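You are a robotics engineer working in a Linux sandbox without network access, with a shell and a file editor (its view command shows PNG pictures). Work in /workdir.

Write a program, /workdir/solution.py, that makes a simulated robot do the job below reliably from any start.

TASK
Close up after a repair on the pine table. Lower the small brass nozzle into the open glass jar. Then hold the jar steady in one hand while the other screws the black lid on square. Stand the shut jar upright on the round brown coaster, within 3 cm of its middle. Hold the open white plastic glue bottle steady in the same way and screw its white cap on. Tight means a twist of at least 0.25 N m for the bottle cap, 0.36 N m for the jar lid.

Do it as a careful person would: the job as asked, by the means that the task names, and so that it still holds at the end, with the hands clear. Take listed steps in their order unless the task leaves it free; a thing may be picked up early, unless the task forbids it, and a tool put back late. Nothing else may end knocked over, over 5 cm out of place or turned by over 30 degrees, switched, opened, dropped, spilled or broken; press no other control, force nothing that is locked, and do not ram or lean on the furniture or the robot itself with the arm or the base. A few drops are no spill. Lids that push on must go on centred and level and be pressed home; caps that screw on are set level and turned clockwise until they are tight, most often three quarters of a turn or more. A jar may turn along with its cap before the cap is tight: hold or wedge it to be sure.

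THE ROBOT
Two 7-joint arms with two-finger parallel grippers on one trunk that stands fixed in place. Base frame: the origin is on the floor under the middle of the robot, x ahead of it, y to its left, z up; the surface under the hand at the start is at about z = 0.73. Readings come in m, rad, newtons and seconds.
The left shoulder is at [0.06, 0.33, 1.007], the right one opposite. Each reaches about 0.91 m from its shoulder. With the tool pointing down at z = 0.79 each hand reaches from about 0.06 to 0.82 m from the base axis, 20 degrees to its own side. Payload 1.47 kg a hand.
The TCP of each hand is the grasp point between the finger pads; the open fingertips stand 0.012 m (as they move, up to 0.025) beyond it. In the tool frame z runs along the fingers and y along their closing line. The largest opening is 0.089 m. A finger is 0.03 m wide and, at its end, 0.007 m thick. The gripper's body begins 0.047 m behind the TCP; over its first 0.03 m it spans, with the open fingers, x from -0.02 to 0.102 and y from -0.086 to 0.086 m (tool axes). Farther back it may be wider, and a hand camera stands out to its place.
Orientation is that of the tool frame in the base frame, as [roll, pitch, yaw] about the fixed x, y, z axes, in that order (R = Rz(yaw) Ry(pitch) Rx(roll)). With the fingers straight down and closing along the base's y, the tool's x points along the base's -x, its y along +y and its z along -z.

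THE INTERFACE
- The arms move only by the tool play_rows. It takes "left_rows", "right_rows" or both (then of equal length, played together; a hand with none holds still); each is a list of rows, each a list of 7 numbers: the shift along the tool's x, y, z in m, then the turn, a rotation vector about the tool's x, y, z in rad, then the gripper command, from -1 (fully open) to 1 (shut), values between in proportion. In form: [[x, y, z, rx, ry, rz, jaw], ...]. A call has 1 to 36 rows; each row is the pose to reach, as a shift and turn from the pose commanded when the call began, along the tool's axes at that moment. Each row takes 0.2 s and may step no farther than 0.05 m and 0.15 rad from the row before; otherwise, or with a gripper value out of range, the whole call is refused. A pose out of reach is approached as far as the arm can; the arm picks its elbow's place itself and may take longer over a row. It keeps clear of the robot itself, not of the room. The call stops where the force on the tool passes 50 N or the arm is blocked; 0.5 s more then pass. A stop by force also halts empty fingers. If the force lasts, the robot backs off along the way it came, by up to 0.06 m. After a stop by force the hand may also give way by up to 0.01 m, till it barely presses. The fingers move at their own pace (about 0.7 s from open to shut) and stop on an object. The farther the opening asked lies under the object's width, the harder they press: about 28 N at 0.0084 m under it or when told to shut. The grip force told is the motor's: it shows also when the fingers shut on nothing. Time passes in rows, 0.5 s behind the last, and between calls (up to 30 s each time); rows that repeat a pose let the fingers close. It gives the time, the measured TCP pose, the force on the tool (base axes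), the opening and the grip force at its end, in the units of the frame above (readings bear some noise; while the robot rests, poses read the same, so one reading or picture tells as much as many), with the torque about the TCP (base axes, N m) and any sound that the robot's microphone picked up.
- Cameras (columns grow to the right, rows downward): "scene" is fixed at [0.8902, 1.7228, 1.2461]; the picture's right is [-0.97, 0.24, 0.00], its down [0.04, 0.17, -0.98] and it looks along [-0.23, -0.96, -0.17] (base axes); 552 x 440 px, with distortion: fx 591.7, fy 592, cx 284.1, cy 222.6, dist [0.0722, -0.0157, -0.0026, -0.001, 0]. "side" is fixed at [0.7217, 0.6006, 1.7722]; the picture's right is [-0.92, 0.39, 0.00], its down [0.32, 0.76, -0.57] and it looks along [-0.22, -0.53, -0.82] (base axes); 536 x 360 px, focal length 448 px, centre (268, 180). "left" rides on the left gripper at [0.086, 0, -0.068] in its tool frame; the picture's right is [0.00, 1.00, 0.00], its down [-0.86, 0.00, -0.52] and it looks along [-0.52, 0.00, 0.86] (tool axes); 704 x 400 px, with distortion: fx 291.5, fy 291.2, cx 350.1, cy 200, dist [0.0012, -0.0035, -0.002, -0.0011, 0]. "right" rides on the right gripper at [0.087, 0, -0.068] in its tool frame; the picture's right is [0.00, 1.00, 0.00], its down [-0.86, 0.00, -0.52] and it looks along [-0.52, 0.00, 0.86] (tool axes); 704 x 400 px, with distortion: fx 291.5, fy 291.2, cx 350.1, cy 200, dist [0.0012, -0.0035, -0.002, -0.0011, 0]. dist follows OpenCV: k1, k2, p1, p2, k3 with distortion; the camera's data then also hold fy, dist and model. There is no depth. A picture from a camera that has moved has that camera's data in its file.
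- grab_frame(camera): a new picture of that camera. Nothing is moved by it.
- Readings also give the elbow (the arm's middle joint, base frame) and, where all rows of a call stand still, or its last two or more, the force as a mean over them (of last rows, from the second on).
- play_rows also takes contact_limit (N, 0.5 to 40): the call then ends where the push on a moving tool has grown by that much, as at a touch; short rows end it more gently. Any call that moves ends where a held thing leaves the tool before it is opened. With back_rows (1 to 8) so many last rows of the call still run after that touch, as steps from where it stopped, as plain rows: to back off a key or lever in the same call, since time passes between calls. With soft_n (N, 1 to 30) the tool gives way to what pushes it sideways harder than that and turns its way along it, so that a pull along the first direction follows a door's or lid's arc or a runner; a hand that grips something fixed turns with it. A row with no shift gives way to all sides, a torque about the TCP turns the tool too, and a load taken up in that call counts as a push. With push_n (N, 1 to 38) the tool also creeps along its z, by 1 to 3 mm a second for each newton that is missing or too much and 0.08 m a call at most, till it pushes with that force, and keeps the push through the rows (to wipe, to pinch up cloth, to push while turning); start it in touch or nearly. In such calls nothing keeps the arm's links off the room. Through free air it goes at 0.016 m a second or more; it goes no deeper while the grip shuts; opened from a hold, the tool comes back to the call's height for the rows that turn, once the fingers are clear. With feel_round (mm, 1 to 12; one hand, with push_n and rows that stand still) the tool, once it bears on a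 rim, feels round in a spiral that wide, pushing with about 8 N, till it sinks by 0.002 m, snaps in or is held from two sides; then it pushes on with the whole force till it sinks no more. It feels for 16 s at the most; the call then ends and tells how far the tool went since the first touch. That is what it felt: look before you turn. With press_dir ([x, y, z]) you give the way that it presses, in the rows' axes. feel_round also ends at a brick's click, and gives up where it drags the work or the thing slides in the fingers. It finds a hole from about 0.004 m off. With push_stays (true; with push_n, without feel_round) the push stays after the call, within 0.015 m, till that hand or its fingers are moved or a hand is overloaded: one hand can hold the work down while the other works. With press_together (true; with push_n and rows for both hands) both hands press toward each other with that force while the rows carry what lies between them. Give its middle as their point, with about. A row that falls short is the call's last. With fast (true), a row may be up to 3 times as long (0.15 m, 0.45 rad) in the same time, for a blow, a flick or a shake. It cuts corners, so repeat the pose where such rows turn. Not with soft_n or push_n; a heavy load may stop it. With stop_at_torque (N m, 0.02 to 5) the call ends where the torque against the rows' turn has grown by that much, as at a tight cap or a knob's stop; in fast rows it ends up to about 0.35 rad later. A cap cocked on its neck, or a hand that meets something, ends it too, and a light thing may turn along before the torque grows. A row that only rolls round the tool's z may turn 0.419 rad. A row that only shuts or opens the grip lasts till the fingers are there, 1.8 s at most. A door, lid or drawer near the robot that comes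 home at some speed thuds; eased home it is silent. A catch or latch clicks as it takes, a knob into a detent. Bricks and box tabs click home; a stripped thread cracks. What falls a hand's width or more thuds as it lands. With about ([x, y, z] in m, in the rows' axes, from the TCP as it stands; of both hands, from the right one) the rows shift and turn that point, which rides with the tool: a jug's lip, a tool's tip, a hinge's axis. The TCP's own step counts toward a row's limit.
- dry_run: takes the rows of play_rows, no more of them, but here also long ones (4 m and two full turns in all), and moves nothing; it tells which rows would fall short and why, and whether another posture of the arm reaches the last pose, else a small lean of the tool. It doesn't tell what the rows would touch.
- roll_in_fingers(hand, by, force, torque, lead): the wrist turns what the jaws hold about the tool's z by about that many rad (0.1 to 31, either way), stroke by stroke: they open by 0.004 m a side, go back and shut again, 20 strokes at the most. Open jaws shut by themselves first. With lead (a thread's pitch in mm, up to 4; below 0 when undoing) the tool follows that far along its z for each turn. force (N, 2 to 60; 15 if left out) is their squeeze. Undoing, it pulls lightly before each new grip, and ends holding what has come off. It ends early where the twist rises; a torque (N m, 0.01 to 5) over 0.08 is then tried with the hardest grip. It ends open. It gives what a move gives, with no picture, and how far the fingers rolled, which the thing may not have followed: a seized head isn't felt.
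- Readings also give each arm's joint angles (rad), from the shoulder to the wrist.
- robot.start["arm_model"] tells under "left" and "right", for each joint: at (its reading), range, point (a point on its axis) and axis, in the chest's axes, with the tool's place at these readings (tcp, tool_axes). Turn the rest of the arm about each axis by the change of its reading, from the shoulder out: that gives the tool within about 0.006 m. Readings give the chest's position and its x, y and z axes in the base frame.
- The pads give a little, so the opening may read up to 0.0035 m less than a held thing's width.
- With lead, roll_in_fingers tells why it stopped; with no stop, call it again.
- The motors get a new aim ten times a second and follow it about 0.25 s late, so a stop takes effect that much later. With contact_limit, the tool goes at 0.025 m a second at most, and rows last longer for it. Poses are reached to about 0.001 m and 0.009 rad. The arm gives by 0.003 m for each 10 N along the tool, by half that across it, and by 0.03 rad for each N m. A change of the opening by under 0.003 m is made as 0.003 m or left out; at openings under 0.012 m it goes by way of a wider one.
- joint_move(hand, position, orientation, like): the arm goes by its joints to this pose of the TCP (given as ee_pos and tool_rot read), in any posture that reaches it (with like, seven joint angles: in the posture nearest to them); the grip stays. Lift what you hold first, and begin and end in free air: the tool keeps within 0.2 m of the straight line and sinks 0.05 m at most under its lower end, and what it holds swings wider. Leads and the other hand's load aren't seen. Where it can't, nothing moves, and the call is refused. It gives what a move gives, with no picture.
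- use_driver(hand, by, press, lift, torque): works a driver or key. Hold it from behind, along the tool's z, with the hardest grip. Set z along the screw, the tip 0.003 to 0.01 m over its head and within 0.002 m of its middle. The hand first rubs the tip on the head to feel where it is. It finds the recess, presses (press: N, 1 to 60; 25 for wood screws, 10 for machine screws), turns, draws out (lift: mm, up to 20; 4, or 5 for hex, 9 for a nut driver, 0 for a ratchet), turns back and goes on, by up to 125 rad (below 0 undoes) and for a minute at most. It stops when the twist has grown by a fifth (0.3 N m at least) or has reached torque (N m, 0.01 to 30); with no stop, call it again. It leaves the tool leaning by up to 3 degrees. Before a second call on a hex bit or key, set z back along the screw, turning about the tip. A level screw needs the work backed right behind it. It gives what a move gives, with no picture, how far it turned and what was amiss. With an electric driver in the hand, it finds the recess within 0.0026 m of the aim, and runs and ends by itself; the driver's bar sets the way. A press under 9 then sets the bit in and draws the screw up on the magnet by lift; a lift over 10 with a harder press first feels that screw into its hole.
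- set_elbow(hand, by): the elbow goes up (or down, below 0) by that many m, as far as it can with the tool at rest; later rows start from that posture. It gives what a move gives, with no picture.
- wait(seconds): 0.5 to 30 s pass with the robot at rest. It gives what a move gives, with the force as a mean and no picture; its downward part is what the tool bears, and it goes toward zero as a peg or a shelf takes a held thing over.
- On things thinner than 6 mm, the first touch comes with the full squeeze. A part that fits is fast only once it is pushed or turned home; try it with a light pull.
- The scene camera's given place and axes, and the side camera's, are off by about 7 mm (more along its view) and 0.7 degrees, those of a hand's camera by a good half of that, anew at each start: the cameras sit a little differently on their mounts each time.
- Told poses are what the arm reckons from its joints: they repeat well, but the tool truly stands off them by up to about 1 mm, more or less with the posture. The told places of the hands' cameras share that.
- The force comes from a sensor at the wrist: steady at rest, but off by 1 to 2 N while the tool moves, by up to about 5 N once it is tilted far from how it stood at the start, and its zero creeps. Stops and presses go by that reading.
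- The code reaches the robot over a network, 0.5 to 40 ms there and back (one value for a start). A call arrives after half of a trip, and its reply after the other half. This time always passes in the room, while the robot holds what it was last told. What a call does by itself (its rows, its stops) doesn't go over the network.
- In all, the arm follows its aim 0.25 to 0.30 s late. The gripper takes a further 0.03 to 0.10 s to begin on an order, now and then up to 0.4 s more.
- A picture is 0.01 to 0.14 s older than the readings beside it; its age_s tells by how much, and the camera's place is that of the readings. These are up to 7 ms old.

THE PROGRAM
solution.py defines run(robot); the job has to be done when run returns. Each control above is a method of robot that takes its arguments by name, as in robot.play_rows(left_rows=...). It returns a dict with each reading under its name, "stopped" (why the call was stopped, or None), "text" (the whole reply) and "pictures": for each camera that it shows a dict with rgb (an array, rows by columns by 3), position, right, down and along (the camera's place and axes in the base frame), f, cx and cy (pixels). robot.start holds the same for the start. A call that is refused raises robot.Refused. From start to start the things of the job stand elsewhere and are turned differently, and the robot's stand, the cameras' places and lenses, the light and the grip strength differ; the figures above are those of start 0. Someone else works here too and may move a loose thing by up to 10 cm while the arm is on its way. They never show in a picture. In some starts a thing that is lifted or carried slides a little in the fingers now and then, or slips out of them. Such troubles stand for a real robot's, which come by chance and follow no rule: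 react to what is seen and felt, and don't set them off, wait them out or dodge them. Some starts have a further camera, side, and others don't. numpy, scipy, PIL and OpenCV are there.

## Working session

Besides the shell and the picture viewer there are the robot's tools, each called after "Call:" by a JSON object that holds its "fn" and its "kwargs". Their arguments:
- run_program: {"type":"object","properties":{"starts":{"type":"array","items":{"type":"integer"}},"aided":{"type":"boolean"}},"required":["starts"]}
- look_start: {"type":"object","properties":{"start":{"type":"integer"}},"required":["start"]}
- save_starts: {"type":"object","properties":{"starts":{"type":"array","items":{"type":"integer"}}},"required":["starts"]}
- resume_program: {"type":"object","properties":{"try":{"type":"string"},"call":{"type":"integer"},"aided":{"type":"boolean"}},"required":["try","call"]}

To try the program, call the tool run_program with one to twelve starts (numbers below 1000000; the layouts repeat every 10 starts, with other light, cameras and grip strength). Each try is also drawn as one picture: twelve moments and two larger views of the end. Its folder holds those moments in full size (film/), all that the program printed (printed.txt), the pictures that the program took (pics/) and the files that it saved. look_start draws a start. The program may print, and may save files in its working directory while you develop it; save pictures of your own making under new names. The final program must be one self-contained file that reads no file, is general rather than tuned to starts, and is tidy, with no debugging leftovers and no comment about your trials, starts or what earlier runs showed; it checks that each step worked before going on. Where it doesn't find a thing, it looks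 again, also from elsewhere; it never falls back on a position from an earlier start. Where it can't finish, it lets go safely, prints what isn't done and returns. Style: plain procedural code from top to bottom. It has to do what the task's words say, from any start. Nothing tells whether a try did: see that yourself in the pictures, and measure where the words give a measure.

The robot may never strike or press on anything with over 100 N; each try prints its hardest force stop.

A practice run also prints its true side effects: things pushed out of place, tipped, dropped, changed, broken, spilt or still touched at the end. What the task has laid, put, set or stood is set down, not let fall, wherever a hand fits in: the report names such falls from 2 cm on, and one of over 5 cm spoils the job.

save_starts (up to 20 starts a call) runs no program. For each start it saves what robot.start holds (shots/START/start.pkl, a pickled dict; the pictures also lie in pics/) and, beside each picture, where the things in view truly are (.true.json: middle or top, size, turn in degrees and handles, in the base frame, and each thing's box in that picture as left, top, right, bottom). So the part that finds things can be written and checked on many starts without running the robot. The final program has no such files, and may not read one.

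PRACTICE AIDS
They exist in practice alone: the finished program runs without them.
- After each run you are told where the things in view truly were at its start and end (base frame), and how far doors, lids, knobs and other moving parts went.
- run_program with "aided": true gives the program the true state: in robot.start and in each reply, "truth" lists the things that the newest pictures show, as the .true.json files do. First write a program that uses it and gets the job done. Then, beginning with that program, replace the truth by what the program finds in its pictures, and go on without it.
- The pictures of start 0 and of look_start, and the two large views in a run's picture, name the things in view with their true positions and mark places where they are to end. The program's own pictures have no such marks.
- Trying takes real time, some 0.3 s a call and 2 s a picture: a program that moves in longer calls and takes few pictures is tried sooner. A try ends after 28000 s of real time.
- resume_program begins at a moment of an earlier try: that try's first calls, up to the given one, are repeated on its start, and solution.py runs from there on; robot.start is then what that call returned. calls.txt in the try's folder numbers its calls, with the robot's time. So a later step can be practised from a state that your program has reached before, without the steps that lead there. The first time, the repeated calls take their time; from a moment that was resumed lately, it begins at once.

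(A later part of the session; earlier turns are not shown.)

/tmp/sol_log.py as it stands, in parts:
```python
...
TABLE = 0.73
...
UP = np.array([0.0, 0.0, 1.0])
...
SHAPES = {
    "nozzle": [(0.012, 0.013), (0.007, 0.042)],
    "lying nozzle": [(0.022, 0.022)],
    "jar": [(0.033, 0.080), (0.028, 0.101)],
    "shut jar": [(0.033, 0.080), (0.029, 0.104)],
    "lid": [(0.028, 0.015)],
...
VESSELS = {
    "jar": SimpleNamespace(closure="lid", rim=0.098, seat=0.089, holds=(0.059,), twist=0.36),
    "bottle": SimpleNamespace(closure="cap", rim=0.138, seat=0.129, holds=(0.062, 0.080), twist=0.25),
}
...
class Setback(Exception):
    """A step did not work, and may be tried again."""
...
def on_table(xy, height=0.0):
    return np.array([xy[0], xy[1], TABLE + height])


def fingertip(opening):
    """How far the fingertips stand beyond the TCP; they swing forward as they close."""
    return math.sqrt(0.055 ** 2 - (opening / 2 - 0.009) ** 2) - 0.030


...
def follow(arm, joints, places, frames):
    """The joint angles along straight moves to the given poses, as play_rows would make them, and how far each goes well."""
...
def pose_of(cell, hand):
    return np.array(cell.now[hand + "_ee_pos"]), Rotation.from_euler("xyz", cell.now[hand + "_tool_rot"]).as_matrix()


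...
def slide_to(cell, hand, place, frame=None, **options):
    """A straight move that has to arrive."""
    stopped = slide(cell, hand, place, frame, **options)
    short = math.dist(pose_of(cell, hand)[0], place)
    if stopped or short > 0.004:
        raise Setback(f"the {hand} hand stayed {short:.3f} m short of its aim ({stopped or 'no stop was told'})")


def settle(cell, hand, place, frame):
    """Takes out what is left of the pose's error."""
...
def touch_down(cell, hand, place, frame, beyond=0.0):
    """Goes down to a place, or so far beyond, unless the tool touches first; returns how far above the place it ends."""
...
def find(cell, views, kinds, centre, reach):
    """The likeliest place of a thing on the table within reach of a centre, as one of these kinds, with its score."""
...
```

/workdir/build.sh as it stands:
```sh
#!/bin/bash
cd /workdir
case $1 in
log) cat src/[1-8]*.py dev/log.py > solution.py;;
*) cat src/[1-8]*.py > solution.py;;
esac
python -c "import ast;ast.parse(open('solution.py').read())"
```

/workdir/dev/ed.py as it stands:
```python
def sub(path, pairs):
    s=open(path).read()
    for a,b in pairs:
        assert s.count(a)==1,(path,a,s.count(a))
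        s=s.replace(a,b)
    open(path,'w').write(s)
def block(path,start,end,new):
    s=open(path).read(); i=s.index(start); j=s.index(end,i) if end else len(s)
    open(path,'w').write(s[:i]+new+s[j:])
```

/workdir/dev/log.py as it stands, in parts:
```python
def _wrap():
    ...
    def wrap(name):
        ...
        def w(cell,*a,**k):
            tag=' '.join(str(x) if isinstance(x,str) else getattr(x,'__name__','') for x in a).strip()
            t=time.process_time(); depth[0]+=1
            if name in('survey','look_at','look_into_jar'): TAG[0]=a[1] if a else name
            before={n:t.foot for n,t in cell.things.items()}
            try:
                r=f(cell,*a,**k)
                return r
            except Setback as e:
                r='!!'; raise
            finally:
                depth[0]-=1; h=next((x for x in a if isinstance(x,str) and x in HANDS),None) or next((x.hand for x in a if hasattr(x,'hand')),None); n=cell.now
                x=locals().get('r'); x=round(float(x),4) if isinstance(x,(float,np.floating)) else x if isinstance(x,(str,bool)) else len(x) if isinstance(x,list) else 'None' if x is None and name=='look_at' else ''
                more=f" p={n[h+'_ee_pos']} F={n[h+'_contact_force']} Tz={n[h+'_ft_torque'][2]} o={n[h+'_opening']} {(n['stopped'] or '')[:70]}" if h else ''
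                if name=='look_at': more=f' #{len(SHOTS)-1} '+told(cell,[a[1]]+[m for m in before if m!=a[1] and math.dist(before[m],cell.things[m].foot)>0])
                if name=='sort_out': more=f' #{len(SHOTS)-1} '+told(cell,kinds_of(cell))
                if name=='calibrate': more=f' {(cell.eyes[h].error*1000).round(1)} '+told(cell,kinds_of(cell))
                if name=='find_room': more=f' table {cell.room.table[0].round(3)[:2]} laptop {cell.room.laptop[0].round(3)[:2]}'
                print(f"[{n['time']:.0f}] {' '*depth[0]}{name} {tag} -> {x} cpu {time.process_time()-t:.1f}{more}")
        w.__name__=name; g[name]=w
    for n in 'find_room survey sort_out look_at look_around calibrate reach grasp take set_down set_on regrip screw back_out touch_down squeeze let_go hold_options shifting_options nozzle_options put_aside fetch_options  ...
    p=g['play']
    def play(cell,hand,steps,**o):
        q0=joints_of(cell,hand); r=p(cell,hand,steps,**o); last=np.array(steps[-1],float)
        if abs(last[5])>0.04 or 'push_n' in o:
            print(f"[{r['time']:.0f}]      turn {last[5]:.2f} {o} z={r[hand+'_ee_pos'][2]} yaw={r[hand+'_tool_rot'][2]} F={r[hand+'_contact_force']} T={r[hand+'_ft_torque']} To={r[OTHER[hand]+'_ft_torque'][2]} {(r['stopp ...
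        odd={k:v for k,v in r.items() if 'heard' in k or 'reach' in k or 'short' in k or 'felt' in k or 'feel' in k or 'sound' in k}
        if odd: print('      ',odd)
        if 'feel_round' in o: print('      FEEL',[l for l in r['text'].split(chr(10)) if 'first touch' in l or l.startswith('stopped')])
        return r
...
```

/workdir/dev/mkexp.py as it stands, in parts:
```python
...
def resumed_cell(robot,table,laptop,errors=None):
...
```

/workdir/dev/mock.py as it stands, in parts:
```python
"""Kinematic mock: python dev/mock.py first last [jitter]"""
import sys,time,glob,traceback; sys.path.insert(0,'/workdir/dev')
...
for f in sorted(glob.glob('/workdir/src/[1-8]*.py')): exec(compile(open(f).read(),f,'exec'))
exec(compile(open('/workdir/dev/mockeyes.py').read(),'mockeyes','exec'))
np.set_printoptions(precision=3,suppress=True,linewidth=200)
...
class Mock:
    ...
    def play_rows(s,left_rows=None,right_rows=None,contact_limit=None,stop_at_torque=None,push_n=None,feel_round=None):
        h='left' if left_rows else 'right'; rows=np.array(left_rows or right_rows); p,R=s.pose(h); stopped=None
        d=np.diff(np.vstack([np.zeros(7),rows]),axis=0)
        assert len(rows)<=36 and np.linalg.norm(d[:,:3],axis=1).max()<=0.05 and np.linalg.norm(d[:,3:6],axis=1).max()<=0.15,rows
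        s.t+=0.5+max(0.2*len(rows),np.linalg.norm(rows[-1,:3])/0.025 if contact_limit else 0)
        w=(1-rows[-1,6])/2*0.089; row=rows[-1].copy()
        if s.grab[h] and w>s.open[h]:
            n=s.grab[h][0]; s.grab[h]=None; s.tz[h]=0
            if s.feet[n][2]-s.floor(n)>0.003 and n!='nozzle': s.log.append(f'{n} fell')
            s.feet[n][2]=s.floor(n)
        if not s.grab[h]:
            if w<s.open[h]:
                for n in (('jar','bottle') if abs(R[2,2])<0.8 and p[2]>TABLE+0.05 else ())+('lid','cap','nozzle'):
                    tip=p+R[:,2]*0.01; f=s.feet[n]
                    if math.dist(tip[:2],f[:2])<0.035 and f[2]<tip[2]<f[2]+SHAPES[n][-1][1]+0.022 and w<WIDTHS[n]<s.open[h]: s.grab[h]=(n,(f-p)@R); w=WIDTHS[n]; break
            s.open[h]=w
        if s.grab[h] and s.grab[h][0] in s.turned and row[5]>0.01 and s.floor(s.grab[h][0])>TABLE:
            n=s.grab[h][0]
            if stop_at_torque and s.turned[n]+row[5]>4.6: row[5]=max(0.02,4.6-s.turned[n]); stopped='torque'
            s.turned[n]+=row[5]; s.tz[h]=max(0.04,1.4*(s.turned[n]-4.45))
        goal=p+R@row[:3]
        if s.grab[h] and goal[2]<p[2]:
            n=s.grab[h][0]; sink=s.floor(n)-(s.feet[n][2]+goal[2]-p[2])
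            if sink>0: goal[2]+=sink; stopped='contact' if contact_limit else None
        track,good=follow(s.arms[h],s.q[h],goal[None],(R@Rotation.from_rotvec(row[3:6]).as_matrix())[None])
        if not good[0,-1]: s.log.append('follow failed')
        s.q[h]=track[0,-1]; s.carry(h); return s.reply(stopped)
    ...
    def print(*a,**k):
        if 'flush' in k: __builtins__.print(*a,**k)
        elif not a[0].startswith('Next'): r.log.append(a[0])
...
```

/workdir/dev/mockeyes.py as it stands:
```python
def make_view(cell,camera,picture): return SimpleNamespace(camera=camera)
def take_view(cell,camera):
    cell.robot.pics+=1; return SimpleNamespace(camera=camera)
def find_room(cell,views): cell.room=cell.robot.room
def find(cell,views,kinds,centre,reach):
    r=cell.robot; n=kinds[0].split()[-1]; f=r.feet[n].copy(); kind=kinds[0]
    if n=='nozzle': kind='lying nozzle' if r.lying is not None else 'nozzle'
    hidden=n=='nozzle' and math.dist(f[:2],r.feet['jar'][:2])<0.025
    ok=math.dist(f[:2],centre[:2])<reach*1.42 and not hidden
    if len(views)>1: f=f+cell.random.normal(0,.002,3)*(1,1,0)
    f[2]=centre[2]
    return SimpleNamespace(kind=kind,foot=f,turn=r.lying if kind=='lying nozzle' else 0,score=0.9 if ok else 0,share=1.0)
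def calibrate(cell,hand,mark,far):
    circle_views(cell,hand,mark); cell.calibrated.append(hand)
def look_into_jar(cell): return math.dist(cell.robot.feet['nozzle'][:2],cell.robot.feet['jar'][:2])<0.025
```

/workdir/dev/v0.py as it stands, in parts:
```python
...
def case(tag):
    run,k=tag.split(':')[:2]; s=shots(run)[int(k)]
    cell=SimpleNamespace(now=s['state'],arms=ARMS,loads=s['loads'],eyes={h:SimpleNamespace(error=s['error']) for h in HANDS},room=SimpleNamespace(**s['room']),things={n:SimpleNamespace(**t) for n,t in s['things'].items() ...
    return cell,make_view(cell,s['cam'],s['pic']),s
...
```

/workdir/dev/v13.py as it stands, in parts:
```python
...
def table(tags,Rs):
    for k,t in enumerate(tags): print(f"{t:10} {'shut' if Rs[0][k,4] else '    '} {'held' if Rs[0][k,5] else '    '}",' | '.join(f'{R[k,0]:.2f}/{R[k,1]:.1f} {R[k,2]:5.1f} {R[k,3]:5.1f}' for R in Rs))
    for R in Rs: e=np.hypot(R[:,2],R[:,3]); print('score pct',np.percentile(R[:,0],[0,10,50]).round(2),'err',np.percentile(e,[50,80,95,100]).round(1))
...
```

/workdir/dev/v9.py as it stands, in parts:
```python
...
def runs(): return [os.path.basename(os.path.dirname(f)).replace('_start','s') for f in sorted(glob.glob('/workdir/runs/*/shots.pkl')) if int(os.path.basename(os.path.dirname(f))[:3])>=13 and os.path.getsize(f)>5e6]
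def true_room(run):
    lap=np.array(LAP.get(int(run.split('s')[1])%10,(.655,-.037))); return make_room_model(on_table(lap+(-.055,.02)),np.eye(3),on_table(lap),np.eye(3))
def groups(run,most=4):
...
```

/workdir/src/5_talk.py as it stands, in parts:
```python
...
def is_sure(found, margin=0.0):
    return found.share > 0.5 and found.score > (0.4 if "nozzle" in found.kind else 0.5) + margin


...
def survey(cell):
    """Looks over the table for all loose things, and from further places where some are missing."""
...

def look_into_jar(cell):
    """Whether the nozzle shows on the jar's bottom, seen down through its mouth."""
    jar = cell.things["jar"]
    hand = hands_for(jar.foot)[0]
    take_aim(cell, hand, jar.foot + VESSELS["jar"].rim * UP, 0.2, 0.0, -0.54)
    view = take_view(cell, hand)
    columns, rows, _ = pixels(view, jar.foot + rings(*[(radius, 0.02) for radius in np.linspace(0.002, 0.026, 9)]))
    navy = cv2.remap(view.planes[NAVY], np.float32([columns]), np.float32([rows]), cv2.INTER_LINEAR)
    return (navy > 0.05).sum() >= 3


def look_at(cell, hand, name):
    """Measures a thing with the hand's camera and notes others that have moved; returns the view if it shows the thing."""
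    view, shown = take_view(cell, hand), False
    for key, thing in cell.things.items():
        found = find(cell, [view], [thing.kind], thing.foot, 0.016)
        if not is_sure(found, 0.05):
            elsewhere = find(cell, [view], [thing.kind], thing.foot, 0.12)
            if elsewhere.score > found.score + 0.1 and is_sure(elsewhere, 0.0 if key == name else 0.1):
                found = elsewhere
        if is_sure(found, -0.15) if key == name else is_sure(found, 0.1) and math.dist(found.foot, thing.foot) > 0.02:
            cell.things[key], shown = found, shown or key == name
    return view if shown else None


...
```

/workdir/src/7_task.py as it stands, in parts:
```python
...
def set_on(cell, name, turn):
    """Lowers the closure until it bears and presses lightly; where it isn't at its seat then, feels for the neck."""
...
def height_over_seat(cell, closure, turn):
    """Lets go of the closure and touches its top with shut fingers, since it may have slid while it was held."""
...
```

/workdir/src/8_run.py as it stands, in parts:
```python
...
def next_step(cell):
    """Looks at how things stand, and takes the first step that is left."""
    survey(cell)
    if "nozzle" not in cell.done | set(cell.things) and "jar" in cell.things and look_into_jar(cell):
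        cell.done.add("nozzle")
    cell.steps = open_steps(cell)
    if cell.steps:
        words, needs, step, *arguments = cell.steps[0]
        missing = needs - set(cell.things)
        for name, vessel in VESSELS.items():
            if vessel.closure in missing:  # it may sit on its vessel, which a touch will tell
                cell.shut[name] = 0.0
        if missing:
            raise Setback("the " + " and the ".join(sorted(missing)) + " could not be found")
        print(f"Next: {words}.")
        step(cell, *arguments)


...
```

```bash
cd /workdir; python - <<'E'
import sys; sys.path.insert(0,'dev')
from ed import *
block('src/7_task.py','def set_on','def height_over_seat','''def set_on(cell, name, turn):
    """Lowers the closure until it bears, presses it lightly and feels for the neck."""
    hand, seat = turn.hand, turn.stops[0]
    touch_down(cell, hand, seat, turn.frame, 0.009)
    play(cell, hand, np.zeros((8, 6)), push_n=8)
    play(cell, hand, np.zeros((8, 6)), push_n=6, feel_round=6)
    here = pose_of(cell, hand)[0]
    if here[2] > seat[2] + 0.006:
        raise Setback(f"the {VESSELS[name].closure} stayed {here[2] - seat[2]:.3f} m above its seat")
    turn.stops[:, :2] = here[:2]
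    cell.things[name].kind, cell.shut[name] = "shut " + name, 0.0


''')
E
cat > /tmp/body.py <<'E'
def run(robot):
    cell=resumed_cell(robot,(0.653,-0.019),(0.707,-0.039))
    h='right'; cell.grips[h]=0.0; cell.held[h]='lid'
    def tell(tag):
        r=robot.grab_frame(camera=h); r2=robot.grab_frame(camera='left')
        t={x['name']:x for x in r2.get('truth',[])+r.get('truth',[])}
        n=cell.now
        print('Setback',tag,n['time'],n[h+'_ee_pos'],n[h+'_contact_force'],n[h+'_opening'],[(t[k]['centre'],t[k]['tilt'],t[k]['foot_top_z']) for k in ('jar lid',) if k in t],(n.get('stopped') or '')[:80])
    here,tool=pose_of(cell,h)
    cell.things['jar']=SimpleNamespace(kind='jar',foot=on_table((0.4192,-0.2275)),turn=0)
    stop=np.array([0.4192,-0.2275,0.8426])
    turn=SimpleNamespace(hand=h,frame=tool,stops=stop+np.array([0,.015,.075])[:,None]*UP,stroke=1.72)
    slide_to(cell,h,turn.stops[1],tool,contact_limit=8); settle(cell,h,turn.stops[1],tool)
    set_on(cell,'jar',turn); tell('set on')
    for k in range(2):
        play(cell, h, np.zeros((8, 6)), push_n=8)
        play(cell, h, np.zeros((8, 6)), push_n=6, feel_round=6); tell('again')
    print('Setback height',height_over_seat(cell,'lid',turn)); tell('felt')
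E
python dev/mkexp.py /tmp/body.py
```

```text
(no output)
```

Call:
{"fn": "resume_program", "kwargs": {"try": "024_start17", "call": 162, "aided": true}}

```text
start 17: the program ran to its end; ended at 352 s after 29 calls; force stops 0; side effects: fitting jar is still touched; picture: runs/027_start17/film.png
truly, at the start (base frame, m): spray nozzle middle [0.364, -0.121, 0.751], turned -97.0 degrees; jar of fittings middle [0.419, -0.228, 0.779], turned -17.0 degrees; coaster middle [0.875, -0.418, 0.734], turned -88.0 degrees; wood glue bottle middle [0.483, 0.278, 0.799], turned -30.0 degrees; jar lid middle [0.39, 0.08, 0.737], turned -90.0 degrees; bottle cap middle [0.39, 0.28, 0.738], turned -90.0 degrees
truly, at the end (base frame, m): jar of fittings middle [0.42, -0.227, 0.779], turned -17.0 degrees; coaster middle [0.875, -0.418, 0.734], turned -88.0 degrees; wood glue bottle middle [0.483, 0.278, 0.799], turned -30.0 degrees; jar lid middle [0.419, -0.227, 0.827], turned -136.0 degrees; laptop middle [0.705, -0.037, 0.738], turned -89.0 degrees; laptop space bar middle [0.677, 0.002, 0.747], slid to -0.0 (shut 0.0, open 0.002)
truly, parts that move: laptop space bar slides from 0 (shut) to 2 (open) mm: -0 at the start, -0 to -0 on the way, -0 at the end; laptop v key slides from 0 (shut) to 2 (open) mm: -0 at the start, -0 to -0 on the way, -0 at the end; laptop c key slides from 0 (shut) to 2 (open) mm: -0 at the start, -0 to -0 on the way, -0 at the end; laptop x key slides from 0 (shut) to 2 (open) mm: -0 at the start, -0 to -0 on the way, -0 at the end; laptop z key slides from 0 (shut) to 2 (open) mm: -0 at the start, -0 to -0 on the way, -0 at the end
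Setback set on 301.5 [0.4187, -0.2281, 0.8374] [0.4, -0.1, -0.6] 0.0547 [([0.419, -0.227, 0.827], 1, [0.819, 0.835])] stopped in row 8 (right hand): it sank and bears again, or is held from two side
Setback again 320.5 [0.4203, -0.2309, 0.8374] [-6.7, 10.0, 8.4] 0.0547 [([0.42, -0.23, 0.827], 1, [0.819, 0.836])] 
Setback again 339.5 [0.4152, -0.2303, 0.8373] [5.6, 3.9, 4.2] 0.0547 [([0.416, -0.23, 0.827], 1, [0.819, 0.836])] 
[352] height_over_seat lid -> 0.0008 cpu 0.0 p=[0.4186, -0.2281, 0.8426] F=[0.1, 0.2, -0.3] Tz=0.01 o=0.0661 
Setback height 0.0007553117372536278
Setback felt 351.9 [0.4186, -0.2281, 0.8426] [0.1, 0.2, -0.3] 0.0661 [([0.419, -0.227, 0.827], 1, [0.819, 0.835])]
```

```bash
cd /workdir; python - <<'E'
import sys; sys.path.insert(0,'dev')
from ed import *
block('src/7_task.py','def set_on','def height_over_seat','''def set_on(cell, name, turn):
    """Lowers the closure until it bears and presses lightly; where it isn't at its seat then, feels for the neck."""
    hand, seat = turn.hand, turn.stops[0]
    touch_down(cell, hand, seat, turn.frame, 0.009)
    play(cell, hand, np.zeros((8, 6)), push_n=8)
    if not -0.002 < pose_of(cell, hand)[0][2] - seat[2] < 0.003:
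        play(cell, hand, np.zeros((8, 6)), push_n=6, feel_round=6)
    here = pose_of(cell, hand)[0]
    if here[2] > seat[2] + 0.006:
        raise Setback(f"the {VESSELS[name].closure} stayed {here[2] - seat[2]:.3f} m above its seat")
    turn.stops[:, :2] = here[:2]
    cell.things[name].kind, cell.shut[name] = "shut " + name, 0.0


''')
sub('dev/mock.py',[("""        track,good=follow(s.arms[h],s.q[h],goal[None]""","""        if not s.grab[h] and s.open[h]<0.003 and goal[2]<p[2]:
            for n in ('lid','cap'):
                if math.dist(p[:2],s.feet[n][:2])<0.02:
                    sink=s.feet[n][2]+SHAPES[n][0][1]-(goal[2]-fingertip(0))
                    if sink>0: goal[2]+=sink; stopped='contact'
        track,good=follow(s.arms[h],s.q[h],goal[None]"""),
("f[2]<tip[2]<f[2]+SHAPES[n][-1][1]+0.022","f[2]<tip[2]<f[2]+SHAPES[n][-1][1]+(0.022 if n=='nozzle' else 0.012)")])
E
./build.sh log; export OMP_NUM_THREADS=1; (timeout 280 python dev/mock.py 0 1 > /tmp/m1.txt 2>&1 &) ; timeout 280 python dev/mock.py 4 5; sleep 5; cat /tmp/m1.txt
```

```text
4 OK  end sim 389s calls 219 pics 37 cpu 28s ['jar: right screws, stroke 1.34, hold heading -120', 'carry jar', 'bottle: left screws, stroke 2.10, hold heading 135'] 
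5 OK  end sim 378s calls 221 pics 37 cpu 30s ['jar: left screws, stroke 1.15, hold heading 105', 'carry jar', 'bottle: left screws, stroke 2.10, hold heading 105'] 
0 OK  end sim 400s calls 225 pics 37 cpu 17s ['jar: left screws, stroke 1.15, hold heading 120', 'carry jar', 'bottle: left screws, stroke 2.10, hold heading 0'] 
1 OK  end sim 391s calls 216 pics 37 cpu 24s ['jar: left screws, stroke 1.91, hold heading 120', 'carry jar', 'bottle: left screws, stroke 2.10, hold heading 15'] 
```

```bash
cd /workdir; cat dev/v9.py; cat dev/v13.py
```

```text
"""surveys of all logged runs: score and error of each thing, and the best false find"""
from v0 import *
LAP={0:(.705,-.037),3:(.605,-.087),5:(.605,-.037),7:(.705,-.037),9:(.705,-.087)}
def runs(): return [os.path.basename(os.path.dirname(f)).replace('_start','s') for f in sorted(glob.glob('/workdir/runs/*/shots.pkl')) if int(os.path.basename(os.path.dirname(f))[:3])>=13 and os.path.getsize(f)>5e6]
def true_room(run):
    lap=np.array(LAP.get(int(run.split('s')[1])%10,(.655,-.037))); return make_room_model(on_table(lap+(-.055,.02)),np.eye(3),on_table(lap),np.eye(3))
def groups(run,most=4):
    S=shots(run); out=[]; k=0
    while k<len(S)-2:
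        if all(S[k+j]['tag']=='survey' for j in range(3)) and [S[k+j]['cam'] for j in range(3)]==['left','right','right']: out.append(k); k+=3
        else: k+=1
    keep=[];last=None
    for k in out:
        sig=np.array([S[k+2]['truth'][n]['centre'] for n in sorted(S[k+2]['truth'])])
        if last is None or last.shape!=sig.shape or np.abs(last-sig).max()>0.01: keep.append(k)
        last=sig
    return keep
def kinds_from(T):
    K={n:[n] for n in ("lid","jar","bottle","coaster","cap","nozzle")}; K['nozzle'].append('lying nozzle')
    if T['lid']['centre'][2]>0.8: K['jar']=['shut jar']; del K['lid'],K['nozzle']
    if T['cap']['centre'][2]>0.85: K['bottle']=['shut bottle']; del K['cap']
    return K
def survey_check(only=None,which=None):
    for run in which or runs():
        for k in groups(run):
            cs=[case(f'{run}:{k+j}') for j in range(3)]; cell=cs[2][0]; views=[c[1] for c in cs]; T=cs[2][2]['truth']; cell.room=true_room(run); cell.kinds=kinds_from(T); cell.things={}
            line=f'{run}:{k:<3}'; t=time.time()
            for n,kinds in cell.kinds.items():
                if only and n not in only:
                    cell.things[n]=SimpleNamespace(kind=kinds[0],foot=on_table(T[n]['centre']),turn=0); continue
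                f=find(cell,views,kinds,cell.room.table[0],0.45); e=math.dist(f.foot[:2],T[n]['centre'][:2])*1000
                fp=footing; globals()['footing']=0
                import v0; v0.footing=lambda c,p:np.where(np.linalg.norm(p[...,:2]-T[n]['centre'][:2],axis=-1)<(0.11 if n=='coaster' else 0.05),-1,fp(c,p))
                g=find(cell,views,kinds,cell.room.table[0],0.45); v0.footing=fp; globals()['footing']=fp
                line+=f" | {f.kind} {f.score:.2f}/{f.share:.1f} e{e:.0f}{'' if is_sure(f) else ' UNSURE'} (false {g.score:.2f}{'!' if is_sure(g) else ''})"
                if is_sure(f): cell.things[n]=f
            print(line,f'{time.time()-t:.0f}s',flush=True)
if __name__=='__main__': exec(sys.argv[1])
"""all close looks at a thing: score and error"""
from v0 import *
import v0
def looks(name,runs=None,most=14):
    out=[]
    for f in sorted(glob.glob('/workdir/runs/*/shots.pkl')):
        run=os.path.basename(os.path.dirname(f))
        if int(run[:3])<13 or os.path.getsize(f)<5e6: continue
        run=run.replace('_start','s')
        if runs and run not in runs: continue
        seen=[]
        for k,s in enumerate(shots(run)):
            if s['tag']==name and name in s['things'] and name in s['truth']:
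                sig=np.r_[s['pic']['position'],np.array(s['pic']['along'])*.2,len(s['things'][name]['kind'])]
                if all(np.abs(sig-o).max()>0.015 for o in seen) and len(seen)<most: seen.append(sig); out.append(f'{run}:{k}')
    return out
def evaluate(tags,name,tweak=None):
    R=[]
    for tag in tags:
        cell,v,s=case(tag); kd=cell.things[name].kind; c=on_table(s['truth'][name]['centre']); c[2]=cell.things[name].foot[2]
        if tweak: tweak(v,s)
        f=find(cell,[v],[kd],c+(.003,-.002,0),0.016); R.append((f.score,f.share,*((f.foot-c)[:2]*1000),kd.startswith('shut'),any(s['held'].values())))
    return np.array(R)
def table(tags,Rs):
    for k,t in enumerate(tags): print(f"{t:10} {'shut' if Rs[0][k,4] else '    '} {'held' if Rs[0][k,5] else '    '}",' | '.join(f'{R[k,0]:.2f}/{R[k,1]:.1f} {R[k,2]:5.1f} {R[k,3]:5.1f}' for R in Rs))
    for R in Rs: e=np.hypot(R[:,2],R[:,3]); print('score pct',np.percentile(R[:,0],[0,10,50]).round(2),'err',np.percentile(e,[50,80,95,100]).round(1))
if __name__=='__main__': exec(sys.argv[1])
```

```bash
cd /workdir/dev; cat > v14.py <<'E'
"""false finds of a loose closure while it is on its vessel; and open/shut confusion"""
from v9 import *
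def check(which):
    for run in which:
        for k in groups(run):
            cs=[case(f'{run}:{k+j}') for j in range(3)]; cell=cs[2][0]; views=[c[1] for c in cs]; T=cs[2][2]['truth']; cell.room=true_room(run)
            if not all(n in T for n in ('lid','cap','jar','bottle')): continue
            line=f'{run}:{k:<3}'
            for v,c,z in (('jar','lid',.8),('bottle','cap',.85)):
                on=T[c]['centre'][2]>z; cell.things={}
                f=find(cell,views,[c],cell.room.table[0],0.45); e=math.dist(f.foot[:2],T[c]['centre'][:2])*1000
                line+=f" | {c} {'ON ' if on else 'off'} {f.score:.2f}/{f.share:.1f} e{e:.0f}{' FALSE' if is_sure(f,0.1) and (on or e>20) else ' MISS' if not on and not is_sure(f,0.1) else ''}"
                ft=on_table(T[v]['centre']); ft[2]=T[v]['foot_top_z'][0] if abs(T[v]['foot_top_z'][0]-.738)<.003 else TABLE
                line+=' open %.2f shut %.2f'%tuple(find(cell,views,[kd],ft,0.016).score for kd in (v,'shut '+v))
            print(line,flush=True)
R=[r for r in runs() if r[:3] in('022','024')]
check(R[int(sys.argv[1])::2])
E
export OMP_NUM_THREADS=1; (python v14.py 0 > /tmp/a0.txt 2>&1 &); timeout 560 python v14.py 1 > /tmp/a1.txt 2>&1; sleep 20; cat /tmp/a0.txt /tmp/a1.txt
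```

```text
022s0:0   | lid off 0.86/2.0 e4 open 0.85 shut 0.53 | cap off 0.71/1.0 e4 open 0.75 shut 0.79
022s0:13  | lid off 0.83/1.6 e1 open 0.77 shut 0.42 | cap off 0.72/1.0 e1 open 0.74 shut 0.73
022s0:21  | lid ON  0.37/2.2 e268 open 0.16 shut 0.87 | cap off 0.71/1.0 e2 open 0.72 shut 0.80
022s0:26  | lid ON  0.38/2.1 e583 open 0.14 shut 0.75 | cap off 0.71/1.0 e2 open 0.71 shut 0.80
022s0:34  | lid ON  0.39/1.1 e577 open 0.05 shut 0.75 | cap ON  0.58/1.1 e7 open 0.36 shut 0.64
022s4:0   | lid off 0.86/2.0 e5 open 0.82 shut 0.45 | cap off 0.81/2.0 e5 open 0.71 shut 0.71
022s4:13  | lid off 0.86/2.0 e1 open 0.81 shut 0.37 | cap off 0.82/2.0 e2 open 0.71 shut 0.74
022s4:21  | lid ON  0.38/2.5 e6 open 0.11 shut 0.84 | cap off 0.80/2.0 e2 open 0.73 shut 0.73
022s4:26  | lid ON  0.41/1.0 e205 open 0.08 shut 0.72 | cap off 0.80/2.0 e2 open 0.70 shut 0.73
022s4:74  | lid ON  0.38/0.9 e206 open 0.04 shut 0.72 | cap off 0.84/2.0 e0 open 0.72 shut 0.74
022s4:82  | lid ON  0.41/1.0 e204 open 0.08 shut 0.71 | cap ON  0.45/1.8 e9 open 0.54 shut 0.66
022s6:0   | lid off 0.84/1.8 e3 open 0.86 shut 0.62 | cap off 0.64/1.0 e4 open 0.81 shut 0.85
022s6:13  | lid off 0.85/2.0 e1 open 0.87 shut 0.66 | cap off 0.67/1.0 e2 open 0.66 shut 0.76
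022s6:21  | lid ON  0.34/0.5 e530 open 0.20 shut 0.85 | cap off 0.67/1.0 e2 open 0.67 shut 0.76
022s6:27  | lid ON  0.36/0.6 e493 open 0.27 shut 0.84 | cap off 0.64/1.0 e2 open 0.80 shut 0.84
022s6:32  | lid ON  0.36/1.0 e35 open 0.15 shut 0.75 | cap off 0.68/1.0 e2 open 0.68 shut 0.76
022s6:40  | lid ON  0.35/1.0 e33 open 0.16 shut 0.75 | cap ON  0.45/0.5 e691 open 0.43 shut 0.78
024s10:0   | lid off 0.83/1.6 e2 open 0.86 shut 0.49 | cap off 0.72/1.0 e4 open 0.69 shut 0.77
024s10:11  | lid off 0.83/1.6 e2 open 0.85 shut 0.49 | cap off 0.72/1.0 e0 open 0.67 shut 0.74
024s10:18  | lid off 0.82/1.6 e2 open 0.86 shut 0.50 | cap off 0.72/1.0 e0 open 0.72 shut 0.71
024s10:26  | lid off 0.85/2.0 e4 open 0.86 shut 0.55 | cap off 0.71/1.0 e0 open 0.72 shut 0.70
024s10:34  | lid ON  0.36/0.6 e616 open 0.16 shut 0.87 | cap off 0.72/1.0 e1 open 0.69 shut 0.68
024s10:39  | lid ON  0.35/0.6 e132 open 0.02 shut 0.75 | cap off 0.71/1.0 e1 open 0.71 shut 0.78
024s10:47  | lid ON  0.36/1.0 e35 open -0.00 shut 0.76 | cap ON  0.52/2.5 e10 open 0.42 shut 0.74
024s12:0   | lid off 0.85/2.0 e4 open 0.83 shut 0.56 | cap off 0.67/1.0 e5 open 0.80 shut 0.83
024s12:13  | lid off 0.85/2.0 e0 open 0.85 shut 0.53 | cap off 0.75/1.0 e1 open 0.72 shut 0.79
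024s12:21  | lid ON  0.34/0.5 e664 open 0.25 shut 0.87 | cap off 0.67/1.0 e1 open 0.79 shut 0.83
024s12:26  | lid ON  0.39/1.0 e38 open 0.10 shut 0.75 | cap off 0.66/1.0 e1 open 0.80 shut 0.83
024s12:34  | lid ON  0.35/1.0 e35 open 0.07 shut 0.75 | cap ON  0.43/0.5 e777 open 0.46 shut 0.78
024s14:0   | lid off 0.85/2.0 e4 open 0.83 shut 0.76 | cap off 0.67/2.0 e4 open 0.71 shut 0.69
024s14:13  | lid off 0.85/2.0 e1 open 0.85 shut 0.74 | cap off 0.69/2.0 e1 open 0.69 shut 0.68
024s14:21  | lid ON  0.35/2.6 e7 open 0.09 shut 0.81 | cap off 0.75/1.0 e1 open 0.74 shut 0.73
024s14:26  | lid ON  0.34/1.0 e48 open 0.04 shut 0.75 | cap off 0.73/2.0 e0 open 0.69 shut 0.69
024s14:39  | lid ON  0.35/1.0 e46 open 0.18 shut 0.75 | cap ON  0.42/1.0 e742 open 0.42 shut 0.67
024s16:0   | lid off 0.83/1.7 e6 open 0.87 shut 0.63 | cap off 0.71/1.0 e6 open 0.82 shut 0.85
024s16:13  | lid off 0.85/2.0 e2 open 0.87 shut 0.63 | cap off 0.71/1.0 e2 open 0.77 shut 0.83
024s16:21  | lid ON  0.33/0.5 e529 open 0.17 shut 0.86 | cap off 0.71/1.0 e2 open 0.77 shut 0.82
024s16:26  | lid ON  0.34/0.5 e225 open 0.16 shut 0.75 | cap off 0.70/1.0 e1 open 0.59 shut 0.64
024s16:34  | lid ON  0.35/0.5 e225 open 0.12 shut 0.75 | cap ON  0.47/1.5 e599 open 0.45 shut 0.76
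024s18:13  | lid off 0.86/2.0 e1 open 0.87 shut 0.71 | cap off 0.75/2.0 e1 open 0.66 shut 0.64
024s18:26  | lid ON  0.31/0.9 e497 open 0.22 shut 0.83 | cap off 0.74/2.0 e2 open 0.70 shut 0.70
024s18:31  | lid ON  0.38/1.0 e29 open 0.05 shut 0.75 | cap off 0.74/1.0 e1 open 0.78 shut 0.80
024s18:39  | lid ON  0.37/1.0 e33 open 0.07 shut 0.75 | cap ON  0.39/2.0 e8 open 0.38 shut 0.72
022s1:0   | lid off 0.85/2.0 e4 open 0.84 shut 0.58 | cap off 0.70/1.0 e3 open 0.63 shut 0.66
022s1:13  | lid off 0.85/2.0 e1 open 0.84 shut 0.58 | cap off 0.74/1.0 e1 open 0.65 shut 0.59
022s1:21  | lid ON  0.34/2.2 e317 open 0.27 shut 0.86 | cap off 0.71/1.0 e0 open 0.64 shut 0.57
022s1:26  | lid ON  0.37/1.8 e29 open 0.17 shut 0.74 | cap off 0.71/1.0 e1 open 0.66 shut 0.59
022s1:31  | lid ON  0.39/2.2 e27 open 0.11 shut 0.74 | cap off 0.67/1.0 e1 open 0.65 shut 0.58
022s1:39  | lid ON  0.35/0.5 e270 open 0.17 shut 0.67 | cap ON  0.45/1.0 e10 open 0.31 shut 0.50
022s5:0   | lid off 0.86/2.0 e8 open 0.84 shut 0.56 | cap off 0.69/1.0 e7 open 0.77 shut 0.79
022s5:13  | lid off 0.84/1.8 e1 open 0.83 shut 0.62 | cap off 0.72/1.0 e1 open 0.76 shut 0.82
022s5:21  | lid ON  0.38/1.7 e383 open 0.18 shut 0.86 | cap off 0.71/1.0 e2 open 0.77 shut 0.83
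022s5:26  | lid ON  0.35/1.7 e38 open 0.13 shut 0.72 | cap off 0.72/1.0 e1 open 0.76 shut 0.82
022s5:34  | lid ON  0.39/1.6 e11 open 0.15 shut 0.72 | cap ON  0.52/1.7 e611 open 0.48 shut 0.81
022s8:0   | lid off 0.86/2.0 e4 open 0.85 shut 0.77 | cap off 0.76/1.0 e2 open 0.77 shut 0.79
022s8:13  | lid off 0.86/2.0 e2 open 0.84 shut 0.70 | cap off 0.75/1.0 e2 open 0.77 shut 0.79
022s8:26  | lid ON  0.37/0.9 e499 open 0.19 shut 0.83 | cap off 0.77/2.0 e1 open 0.71 shut 0.70
022s8:31  | lid ON  0.38/1.0 e21 open 0.07 shut 0.68 | cap off 0.75/1.0 e1 open 0.77 shut 0.79
024s11:0   | lid off 0.85/2.0 e4 open 0.84 shut 0.52 | cap off 0.75/1.0 e5 open 0.62 shut 0.64
024s11:13  | lid off 0.85/2.0 e1 open 0.81 shut 0.53 | cap off 0.74/1.0 e0 open 0.67 shut 0.64
024s11:21  | lid ON  0.34/0.6 e604 open 0.21 shut 0.86 | cap off 0.74/1.1 e1 open 0.65 shut 0.64
024s11:26  | lid ON  0.38/1.8 e28 open 0.15 shut 0.75 | cap off 0.75/1.0 e2 open 0.67 shut 0.66
024s11:34  | lid ON  0.37/1.8 e30 open 0.16 shut 0.75 | cap ON  0.53/2.2 e10 open 0.39 shut 0.66
024s13:0   | lid off 0.80/1.4 e1 open 0.80 shut 0.58 | cap off 0.67/0.7 e3 open 0.74 shut 0.76
024s13:13  | lid off 0.81/1.4 e0 open 0.81 shut 0.51 | cap off 0.74/1.6 e2 open 0.79 shut 0.80
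024s13:21  | lid ON  0.38/0.7 e457 open 0.04 shut 0.87 | cap off 0.77/1.6 e2 open 0.77 shut 0.76
024s13:26  | lid ON  0.38/1.5 e39 open 0.06 shut 0.74 | cap off 0.68/0.8 e0 open 0.75 shut 0.76
024s13:34  | lid ON  0.36/0.7 e247 open 0.03 shut 0.74 | cap ON  0.45/1.4 e712 open 0.45 shut 0.76
024s15:0   | lid off 0.85/2.0 e3 open 0.75 shut 0.58 | cap off 0.59/1.2 e1 MISS open 0.62 shut 0.58
024s15:13  | lid off 0.83/1.6 e1 open 0.79 shut 0.58 | cap off 0.64/1.0 e5 open 0.66 shut 0.63
024s15:21  | lid ON  0.34/0.5 e558 open 0.21 shut 0.86 | cap off 0.66/1.0 e4 open 0.72 shut 0.77
024s15:26  | lid ON  0.37/2.2 e40 open 0.15 shut 0.72 | cap off 0.63/1.0 e5 open 0.65 shut 0.61
024s15:34  | lid ON  0.45/0.9 e229 open 0.18 shut 0.84 | cap ON  0.52/0.8 e708 open 0.39 shut 0.72
024s17:0   | lid off 0.86/2.0 e2 open 0.79 shut 0.67 | cap off 0.75/1.0 e2 open 0.77 shut 0.76
024s17:13  | lid off 0.86/2.0 e1 open 0.78 shut 0.65 | cap off 0.75/1.0 e1 open 0.77 shut 0.75
024s17:18  | lid off 0.82/2.2 e2 open 0.79 shut 0.67 | cap off 0.75/1.0 e1 open 0.77 shut 0.74
024s17:26  | lid ON  0.68/1.6 e76 FALSE open 0.75 shut 0.58 | cap off 0.75/1.0 e1 open 0.77 shut 0.77
024s19:0   | lid off 0.85/2.0 e4 open 0.70 shut 0.52 | cap off 0.74/2.0 e2 open 0.75 shut 0.73
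024s19:17  | lid off 0.85/2.0 e0 open 0.73 shut 0.52 | cap off 0.75/2.0 e1 open 0.75 shut 0.71
024s19:22  | lid off 0.78/1.4 e0 open 0.73 shut 0.52 | cap off 0.75/2.0 e1 open 0.75 shut 0.72
024s19:30  | lid ON  0.54/0.6 e28 open 0.05 shut 0.70 | cap off 0.76/2.0 e1 open 0.74 shut 0.70
024s19:35  | lid ON  0.39/0.8 e32 open 0.04 shut 0.74 | cap off 0.77/2.0 e1 open 0.74 shut 0.70
024s19:43  | lid ON  0.39/0.8 e31 open 0.10 shut 0.73 | cap ON  0.45/1.6 e11 open 0.42 shut 0.74
```

```bash
cd /workdir/dev; for r in 024_start12 024_start15; do grep "look_at" ../runs/$r/log.txt | cut -c1-110 | sed -n 5,16p; done; grep -h "truly, at the end" ../runs/024_start12/* 2>/dev/null | head -2
```

```text
[41]   look_at right jar ->  cpu 0.2 #7 jar [ 0.3497 -0.0546] s0.76/1.0 err [-0.3 -1.6]
[44]   look_at right jar ->  cpu 0.2 #8 jar [ 0.3528 -0.0522] s0.73/1.0 err [2.8 0.8]
[51]  look_at right nozzle ->  cpu 0.3 #9 nozzle [ 0.5211 -0.3269] s0.64/1.0 err [-0.9  1.1]
[56]  look_at right nozzle ->  cpu 0.3 #10 nozzle [ 0.5219 -0.3273] s0.63/1.0 err [-0.1  0.7]
[75]  look_at right jar ->  cpu 0.3 #11 jar [ 0.3497 -0.0514] s0.77/1.0 err [-0.3  1.6]
[79]  look_at right jar ->  cpu 0.2 #12 jar [ 0.3501 -0.0521] s0.72/0.8 err [0.1 0.9]
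[136]  look_at right jar ->  cpu 0.2 #16 jar [ 0.3475 -0.0504] s0.75/1.0 err [-2.5  2.6]
[141]  look_at right jar ->  cpu 0.3 #17 jar [ 0.3473 -0.0503] s0.70/0.8 err [-2.7  2.7]
[156]  look_at left lid ->  cpu 0.3 #18 lid [0.3388 0.0642] s0.73/1.0 err [-1.2 -0.8]
[162]  look_at left lid ->  cpu 0.4 #19 lid [0.3379 0.0639] s0.72/1.0 err [-2.1 -1.1]
[179]  look_at left jar ->  cpu 0.4 #20 jar [ 0.3484 -0.0527] s0.64/0.9 err [-1.6 -1.7]
[288]  look_at right jar ->  cpu 0.1 #24 shut jar [ 0.3502 -0.0516] s0.77/1.0 err [-0.8  0.4]
[40]   look_at right jar ->  cpu 0.4 #7 jar [ 0.3726 -0.0663] s0.73/1.0 err [-0.4 -1.3]
[44]   look_at right jar ->  cpu 0.3 #8 jar [ 0.3729 -0.0632] s0.77/1.0 err [-0.1  1.8]
[51]  look_at right nozzle ->  cpu 0.3 #9 nozzle [ 0.3799 -0.2305] s0.67/1.0 err [-1.1  0.5]
[56]  look_at right nozzle ->  cpu 0.3 #10 nozzle [ 0.3802 -0.2304] s0.66/1.0 err [-0.8  0.6]
[74]  look_at right jar ->  cpu 0.2 #11 jar [ 0.3717 -0.0646] s0.77/1.0 err [-1.3  0.4]
[78]  look_at right jar ->  cpu 0.2 #12 jar [ 0.3721 -0.0642] s0.72/0.8 err [-0.9  0.8]
[130]  look_at right jar ->  cpu 0.2 #16 jar [ 0.3717 -0.0624] s0.72/1.0 err [-1.3  2.6]
[134]  look_at right jar ->  cpu 0.2 #17 jar [ 0.3715 -0.0626] s0.75/0.9 err [-1.5  2.4]
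[154]  look_at left lid ->  cpu 0.5 #18 lid [0.2914 0.1491] s0.74/1.0 err [1.4 0.1]
[160]  look_at left lid ->  cpu 0.4 #19 lid [0.2912 0.1497] s0.71/1.0 err [1.2 0.7]
[177]  look_at left jar ->  cpu 0.4 #20 jar [ 0.3723 -0.0659] s0.55/0.9 err [ 0.3 -0.9]
[277]  look_at right jar ->  cpu 0.2 #24 shut jar [ 0.3723 -0.065 ] s0.77/1.0 err [0.3 0. ]
```

```bash
cd /workdir/dev; python v0.py "show(['024s12:8:jar','024s12:15:jar','024s12:16:jar','024s12:17:jar','024s15:8:jar','024s15:15:jar','024s15:16:jar','024s15:20:jar'],4,350,zoom=0.6)"
```

```text
(no output)
```

View /workdir/dev/a.png

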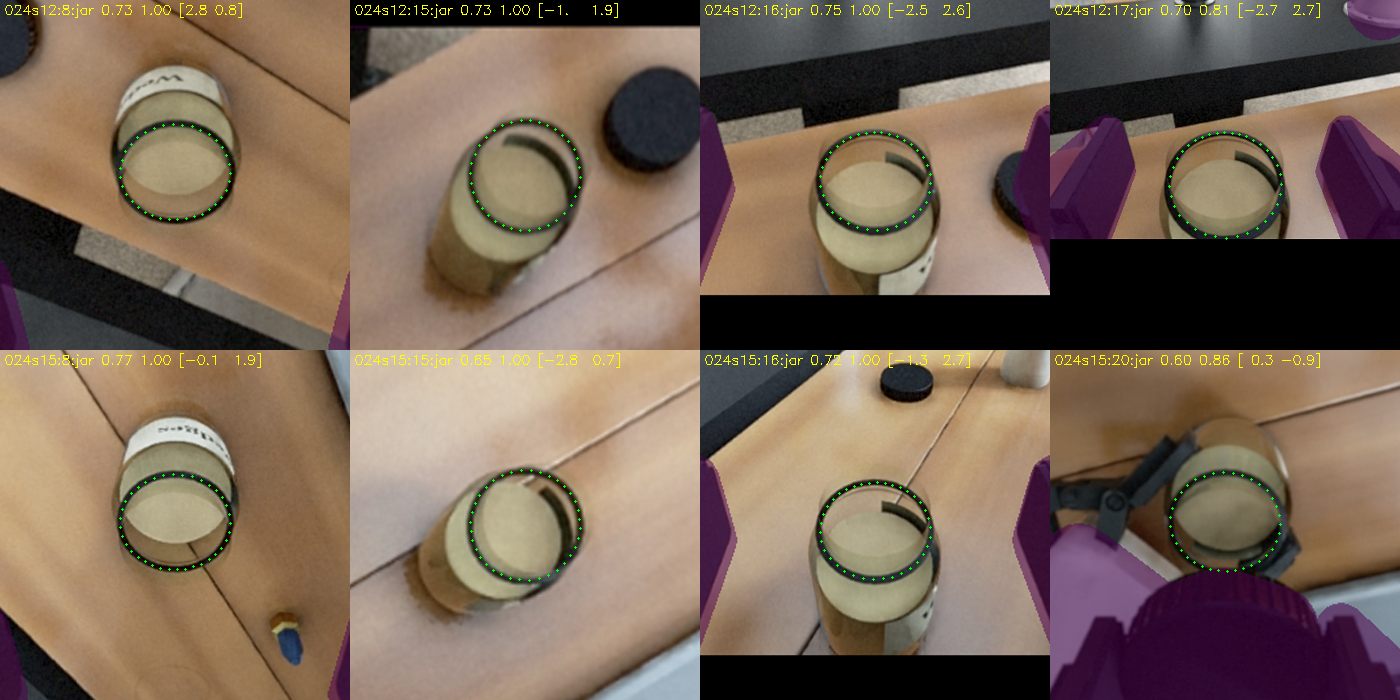

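```bash
cd /workdir; python - <<'E'
import sys; sys.path.insert(0,'dev')
from ed import *
block('src/5_talk.py','def look_into_jar','def look_at','')
sub('src/8_run.py',[('''    survey(cell)
    if "nozzle" not in cell.done | set(cell.things) and "jar" in cell.things and look_into_jar(cell):
        cell.done.add("nozzle")
''','''    nozzle, jar = cell.things.get("nozzle"), cell.things.get("jar")
    survey(cell)
    if nozzle and jar and math.dist(nozzle.foot, jar.foot) < 0.03 and "nozzle" not in cell.things:
        cell.done.add("nozzle")  # it left the fingers over the jar's mouth and is nowhere on the table
''')])
sub('dev/log.py',[(" look_into_jar height"," height"),(",'look_into_jar')",")")])
sub('dev/mockeyes.py',[("def look_into_jar(cell): return math.dist(cell.robot.feet['nozzle'][:2],cell.robot.feet['jar'][:2])<0.025\n","")])
E
./build.sh; awk 'length>120' solution.py | wc -l; awk 'length>130 {print FILENAME": "FNR": "length}' src/*.py; python -m pyflakes solution.py 2>&1 | head
```

```text
29
src/5_see.py: 45: 143
src/5_see.py: 51: 133
src/5_see.py: 142: 133
src/5_see.py: 207: 134
src/5_see.py: 224: 137
python3.13: No module named pyflakes
```

```bash
cd /workdir; for r in runs/01[0-4]_* runs/022_* runs/024_*; do if [ -f $r/log.txt ]; then echo "== $r: $(grep -c . $r/log.txt) $(tail -1 $r/calls.txt | cut -c1-60)"; grep "Setback\|TRUE" $r/log.txt | awk '!s[$0]++' | grep "Setback\|tilt [1-9][0-9]" | cut -c1-150 | head -8; fi; done
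```

```text
== runs/014_start4: 312 307 640.9 s joint_move
Setback: the nozzle slipped out of the right hand.
      TRUE nozzle [0.265, -0.21, 0.751] -> [0.379, -0.242, 0.739] tilt 101
      TRUE nozzle [0.379, -0.242, 0.739] -> [0.442, -0.211, 0.914] tilt 161
      TRUE nozzle [0.442, -0.211, 0.914] -> [0.442, -0.211, 0.879] tilt 161
      TRUE nozzle [0.442, -0.211, 0.879] -> [0.443, -0.207, 0.743] tilt 101
Setback: no way was found to carry the jar.
== runs/014_start5: 381 355 985.2 s joint_move
Setback: no clear way was found for the left arm.
Setback: no clear posture was found.
      TRUE cap [0.29, 0.349, 0.738] -> [0.548, 0.344, 0.748] tilt 90
Setback: no way was found to carry the cap.
== runs/014_start7: 343 413 958.3 s joint_move
Setback: the lid slipped out of the right hand.
Setback: the lid cannot be taken from above.
== runs/014_start9: 237 301 514.4 s joint_move
== runs/022_start0: 280 297 525.9 s joint_move
== runs/022_start1: 341 344 616.4 s joint_move
== runs/022_start4: 1092 737 1737.5 s joint_move
Setback: the bottle was found somewhere else at every look.
Setback: the right hand stayed 0.004 m short of its aim (no stop was told).
== runs/022_start5: 262 305 523.5 s joint_move
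== runs/022_start6: 284 332 575.0 s joint_move
      TRUE nozzle [0.436, -0.12, 0.868] -> [0.429, -0.121, 0.743] tilt 101
Setback: the jar slipped out of the right hand.
      TRUE nozzle [0.429, -0.12, 0.743] -> [0.47, -0.207, 0.742] tilt 101
Setback: the right arm was stopped on its way (stopped (right hand): the arm was blocked (forearm on something outside); the commanded pose is now the
      TRUE nozzle [0.47, -0.207, 0.742] -> [0.757, -0.347, 0.75] tilt 101
== runs/022_start8: 1247 848 2162.4 s joint_move
Setback: the lid cannot be fetched.
Setback: the bottle was found somewhere else at every look.
Setback: the right arm was stopped on its way (stopped (right hand): the arm was blocked (forearm on something outside); the commanded pose is now the
== runs/024_start10: 430 401 698.6 s joint_move
Setback: the nozzle slipped out of the right hand.
      TRUE nozzle [0.31, -0.048, 0.751] -> [0.385, -0.066, 0.739] tilt 101
      TRUE nozzle [0.385, -0.066, 0.739] -> [0.445, 0.036, 0.901] tilt 149
      TRUE nozzle [0.445, 0.036, 0.901] -> [0.447, 0.034, 0.867] tilt 148
      TRUE nozzle [0.447, 0.034, 0.867] -> [0.445, 0.034, 0.743] tilt 101
Setback: the lid stayed 0.007 m above its seat.
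      TRUE nozzle [0.443, 0.032, 0.743] -> [0.885, -0.311, 0.75] tilt 101
== runs/024_start11: 341 310 517.1 s joint_move
== runs/024_start12: 296 311 496.6 s joint_move
== runs/024_start13: 273 291 466.3 s joint_move
== runs/024_start14: 404 346 608.2 s joint_move
Setback: the cap cannot be fetched.
== runs/024_start15: 311 313 495.4 s joint_move
== runs/024_start16: 308 306 508.2 s joint_move
== runs/024_start17: 1007 859 1658.2 s joint_move
Setback: the right hand shut to 0.049 m, which is not the lid's width.
Setback: the right hand shut to 0.050 m, which is not the lid's width.
Setback: the jar was found somewhere else at every look.
== runs/024_start18: 387 336 623.8 s joint_move
Setback: the lid cannot be fetched.
== runs/024_start19: 395 341 620.4 s joint_move
```

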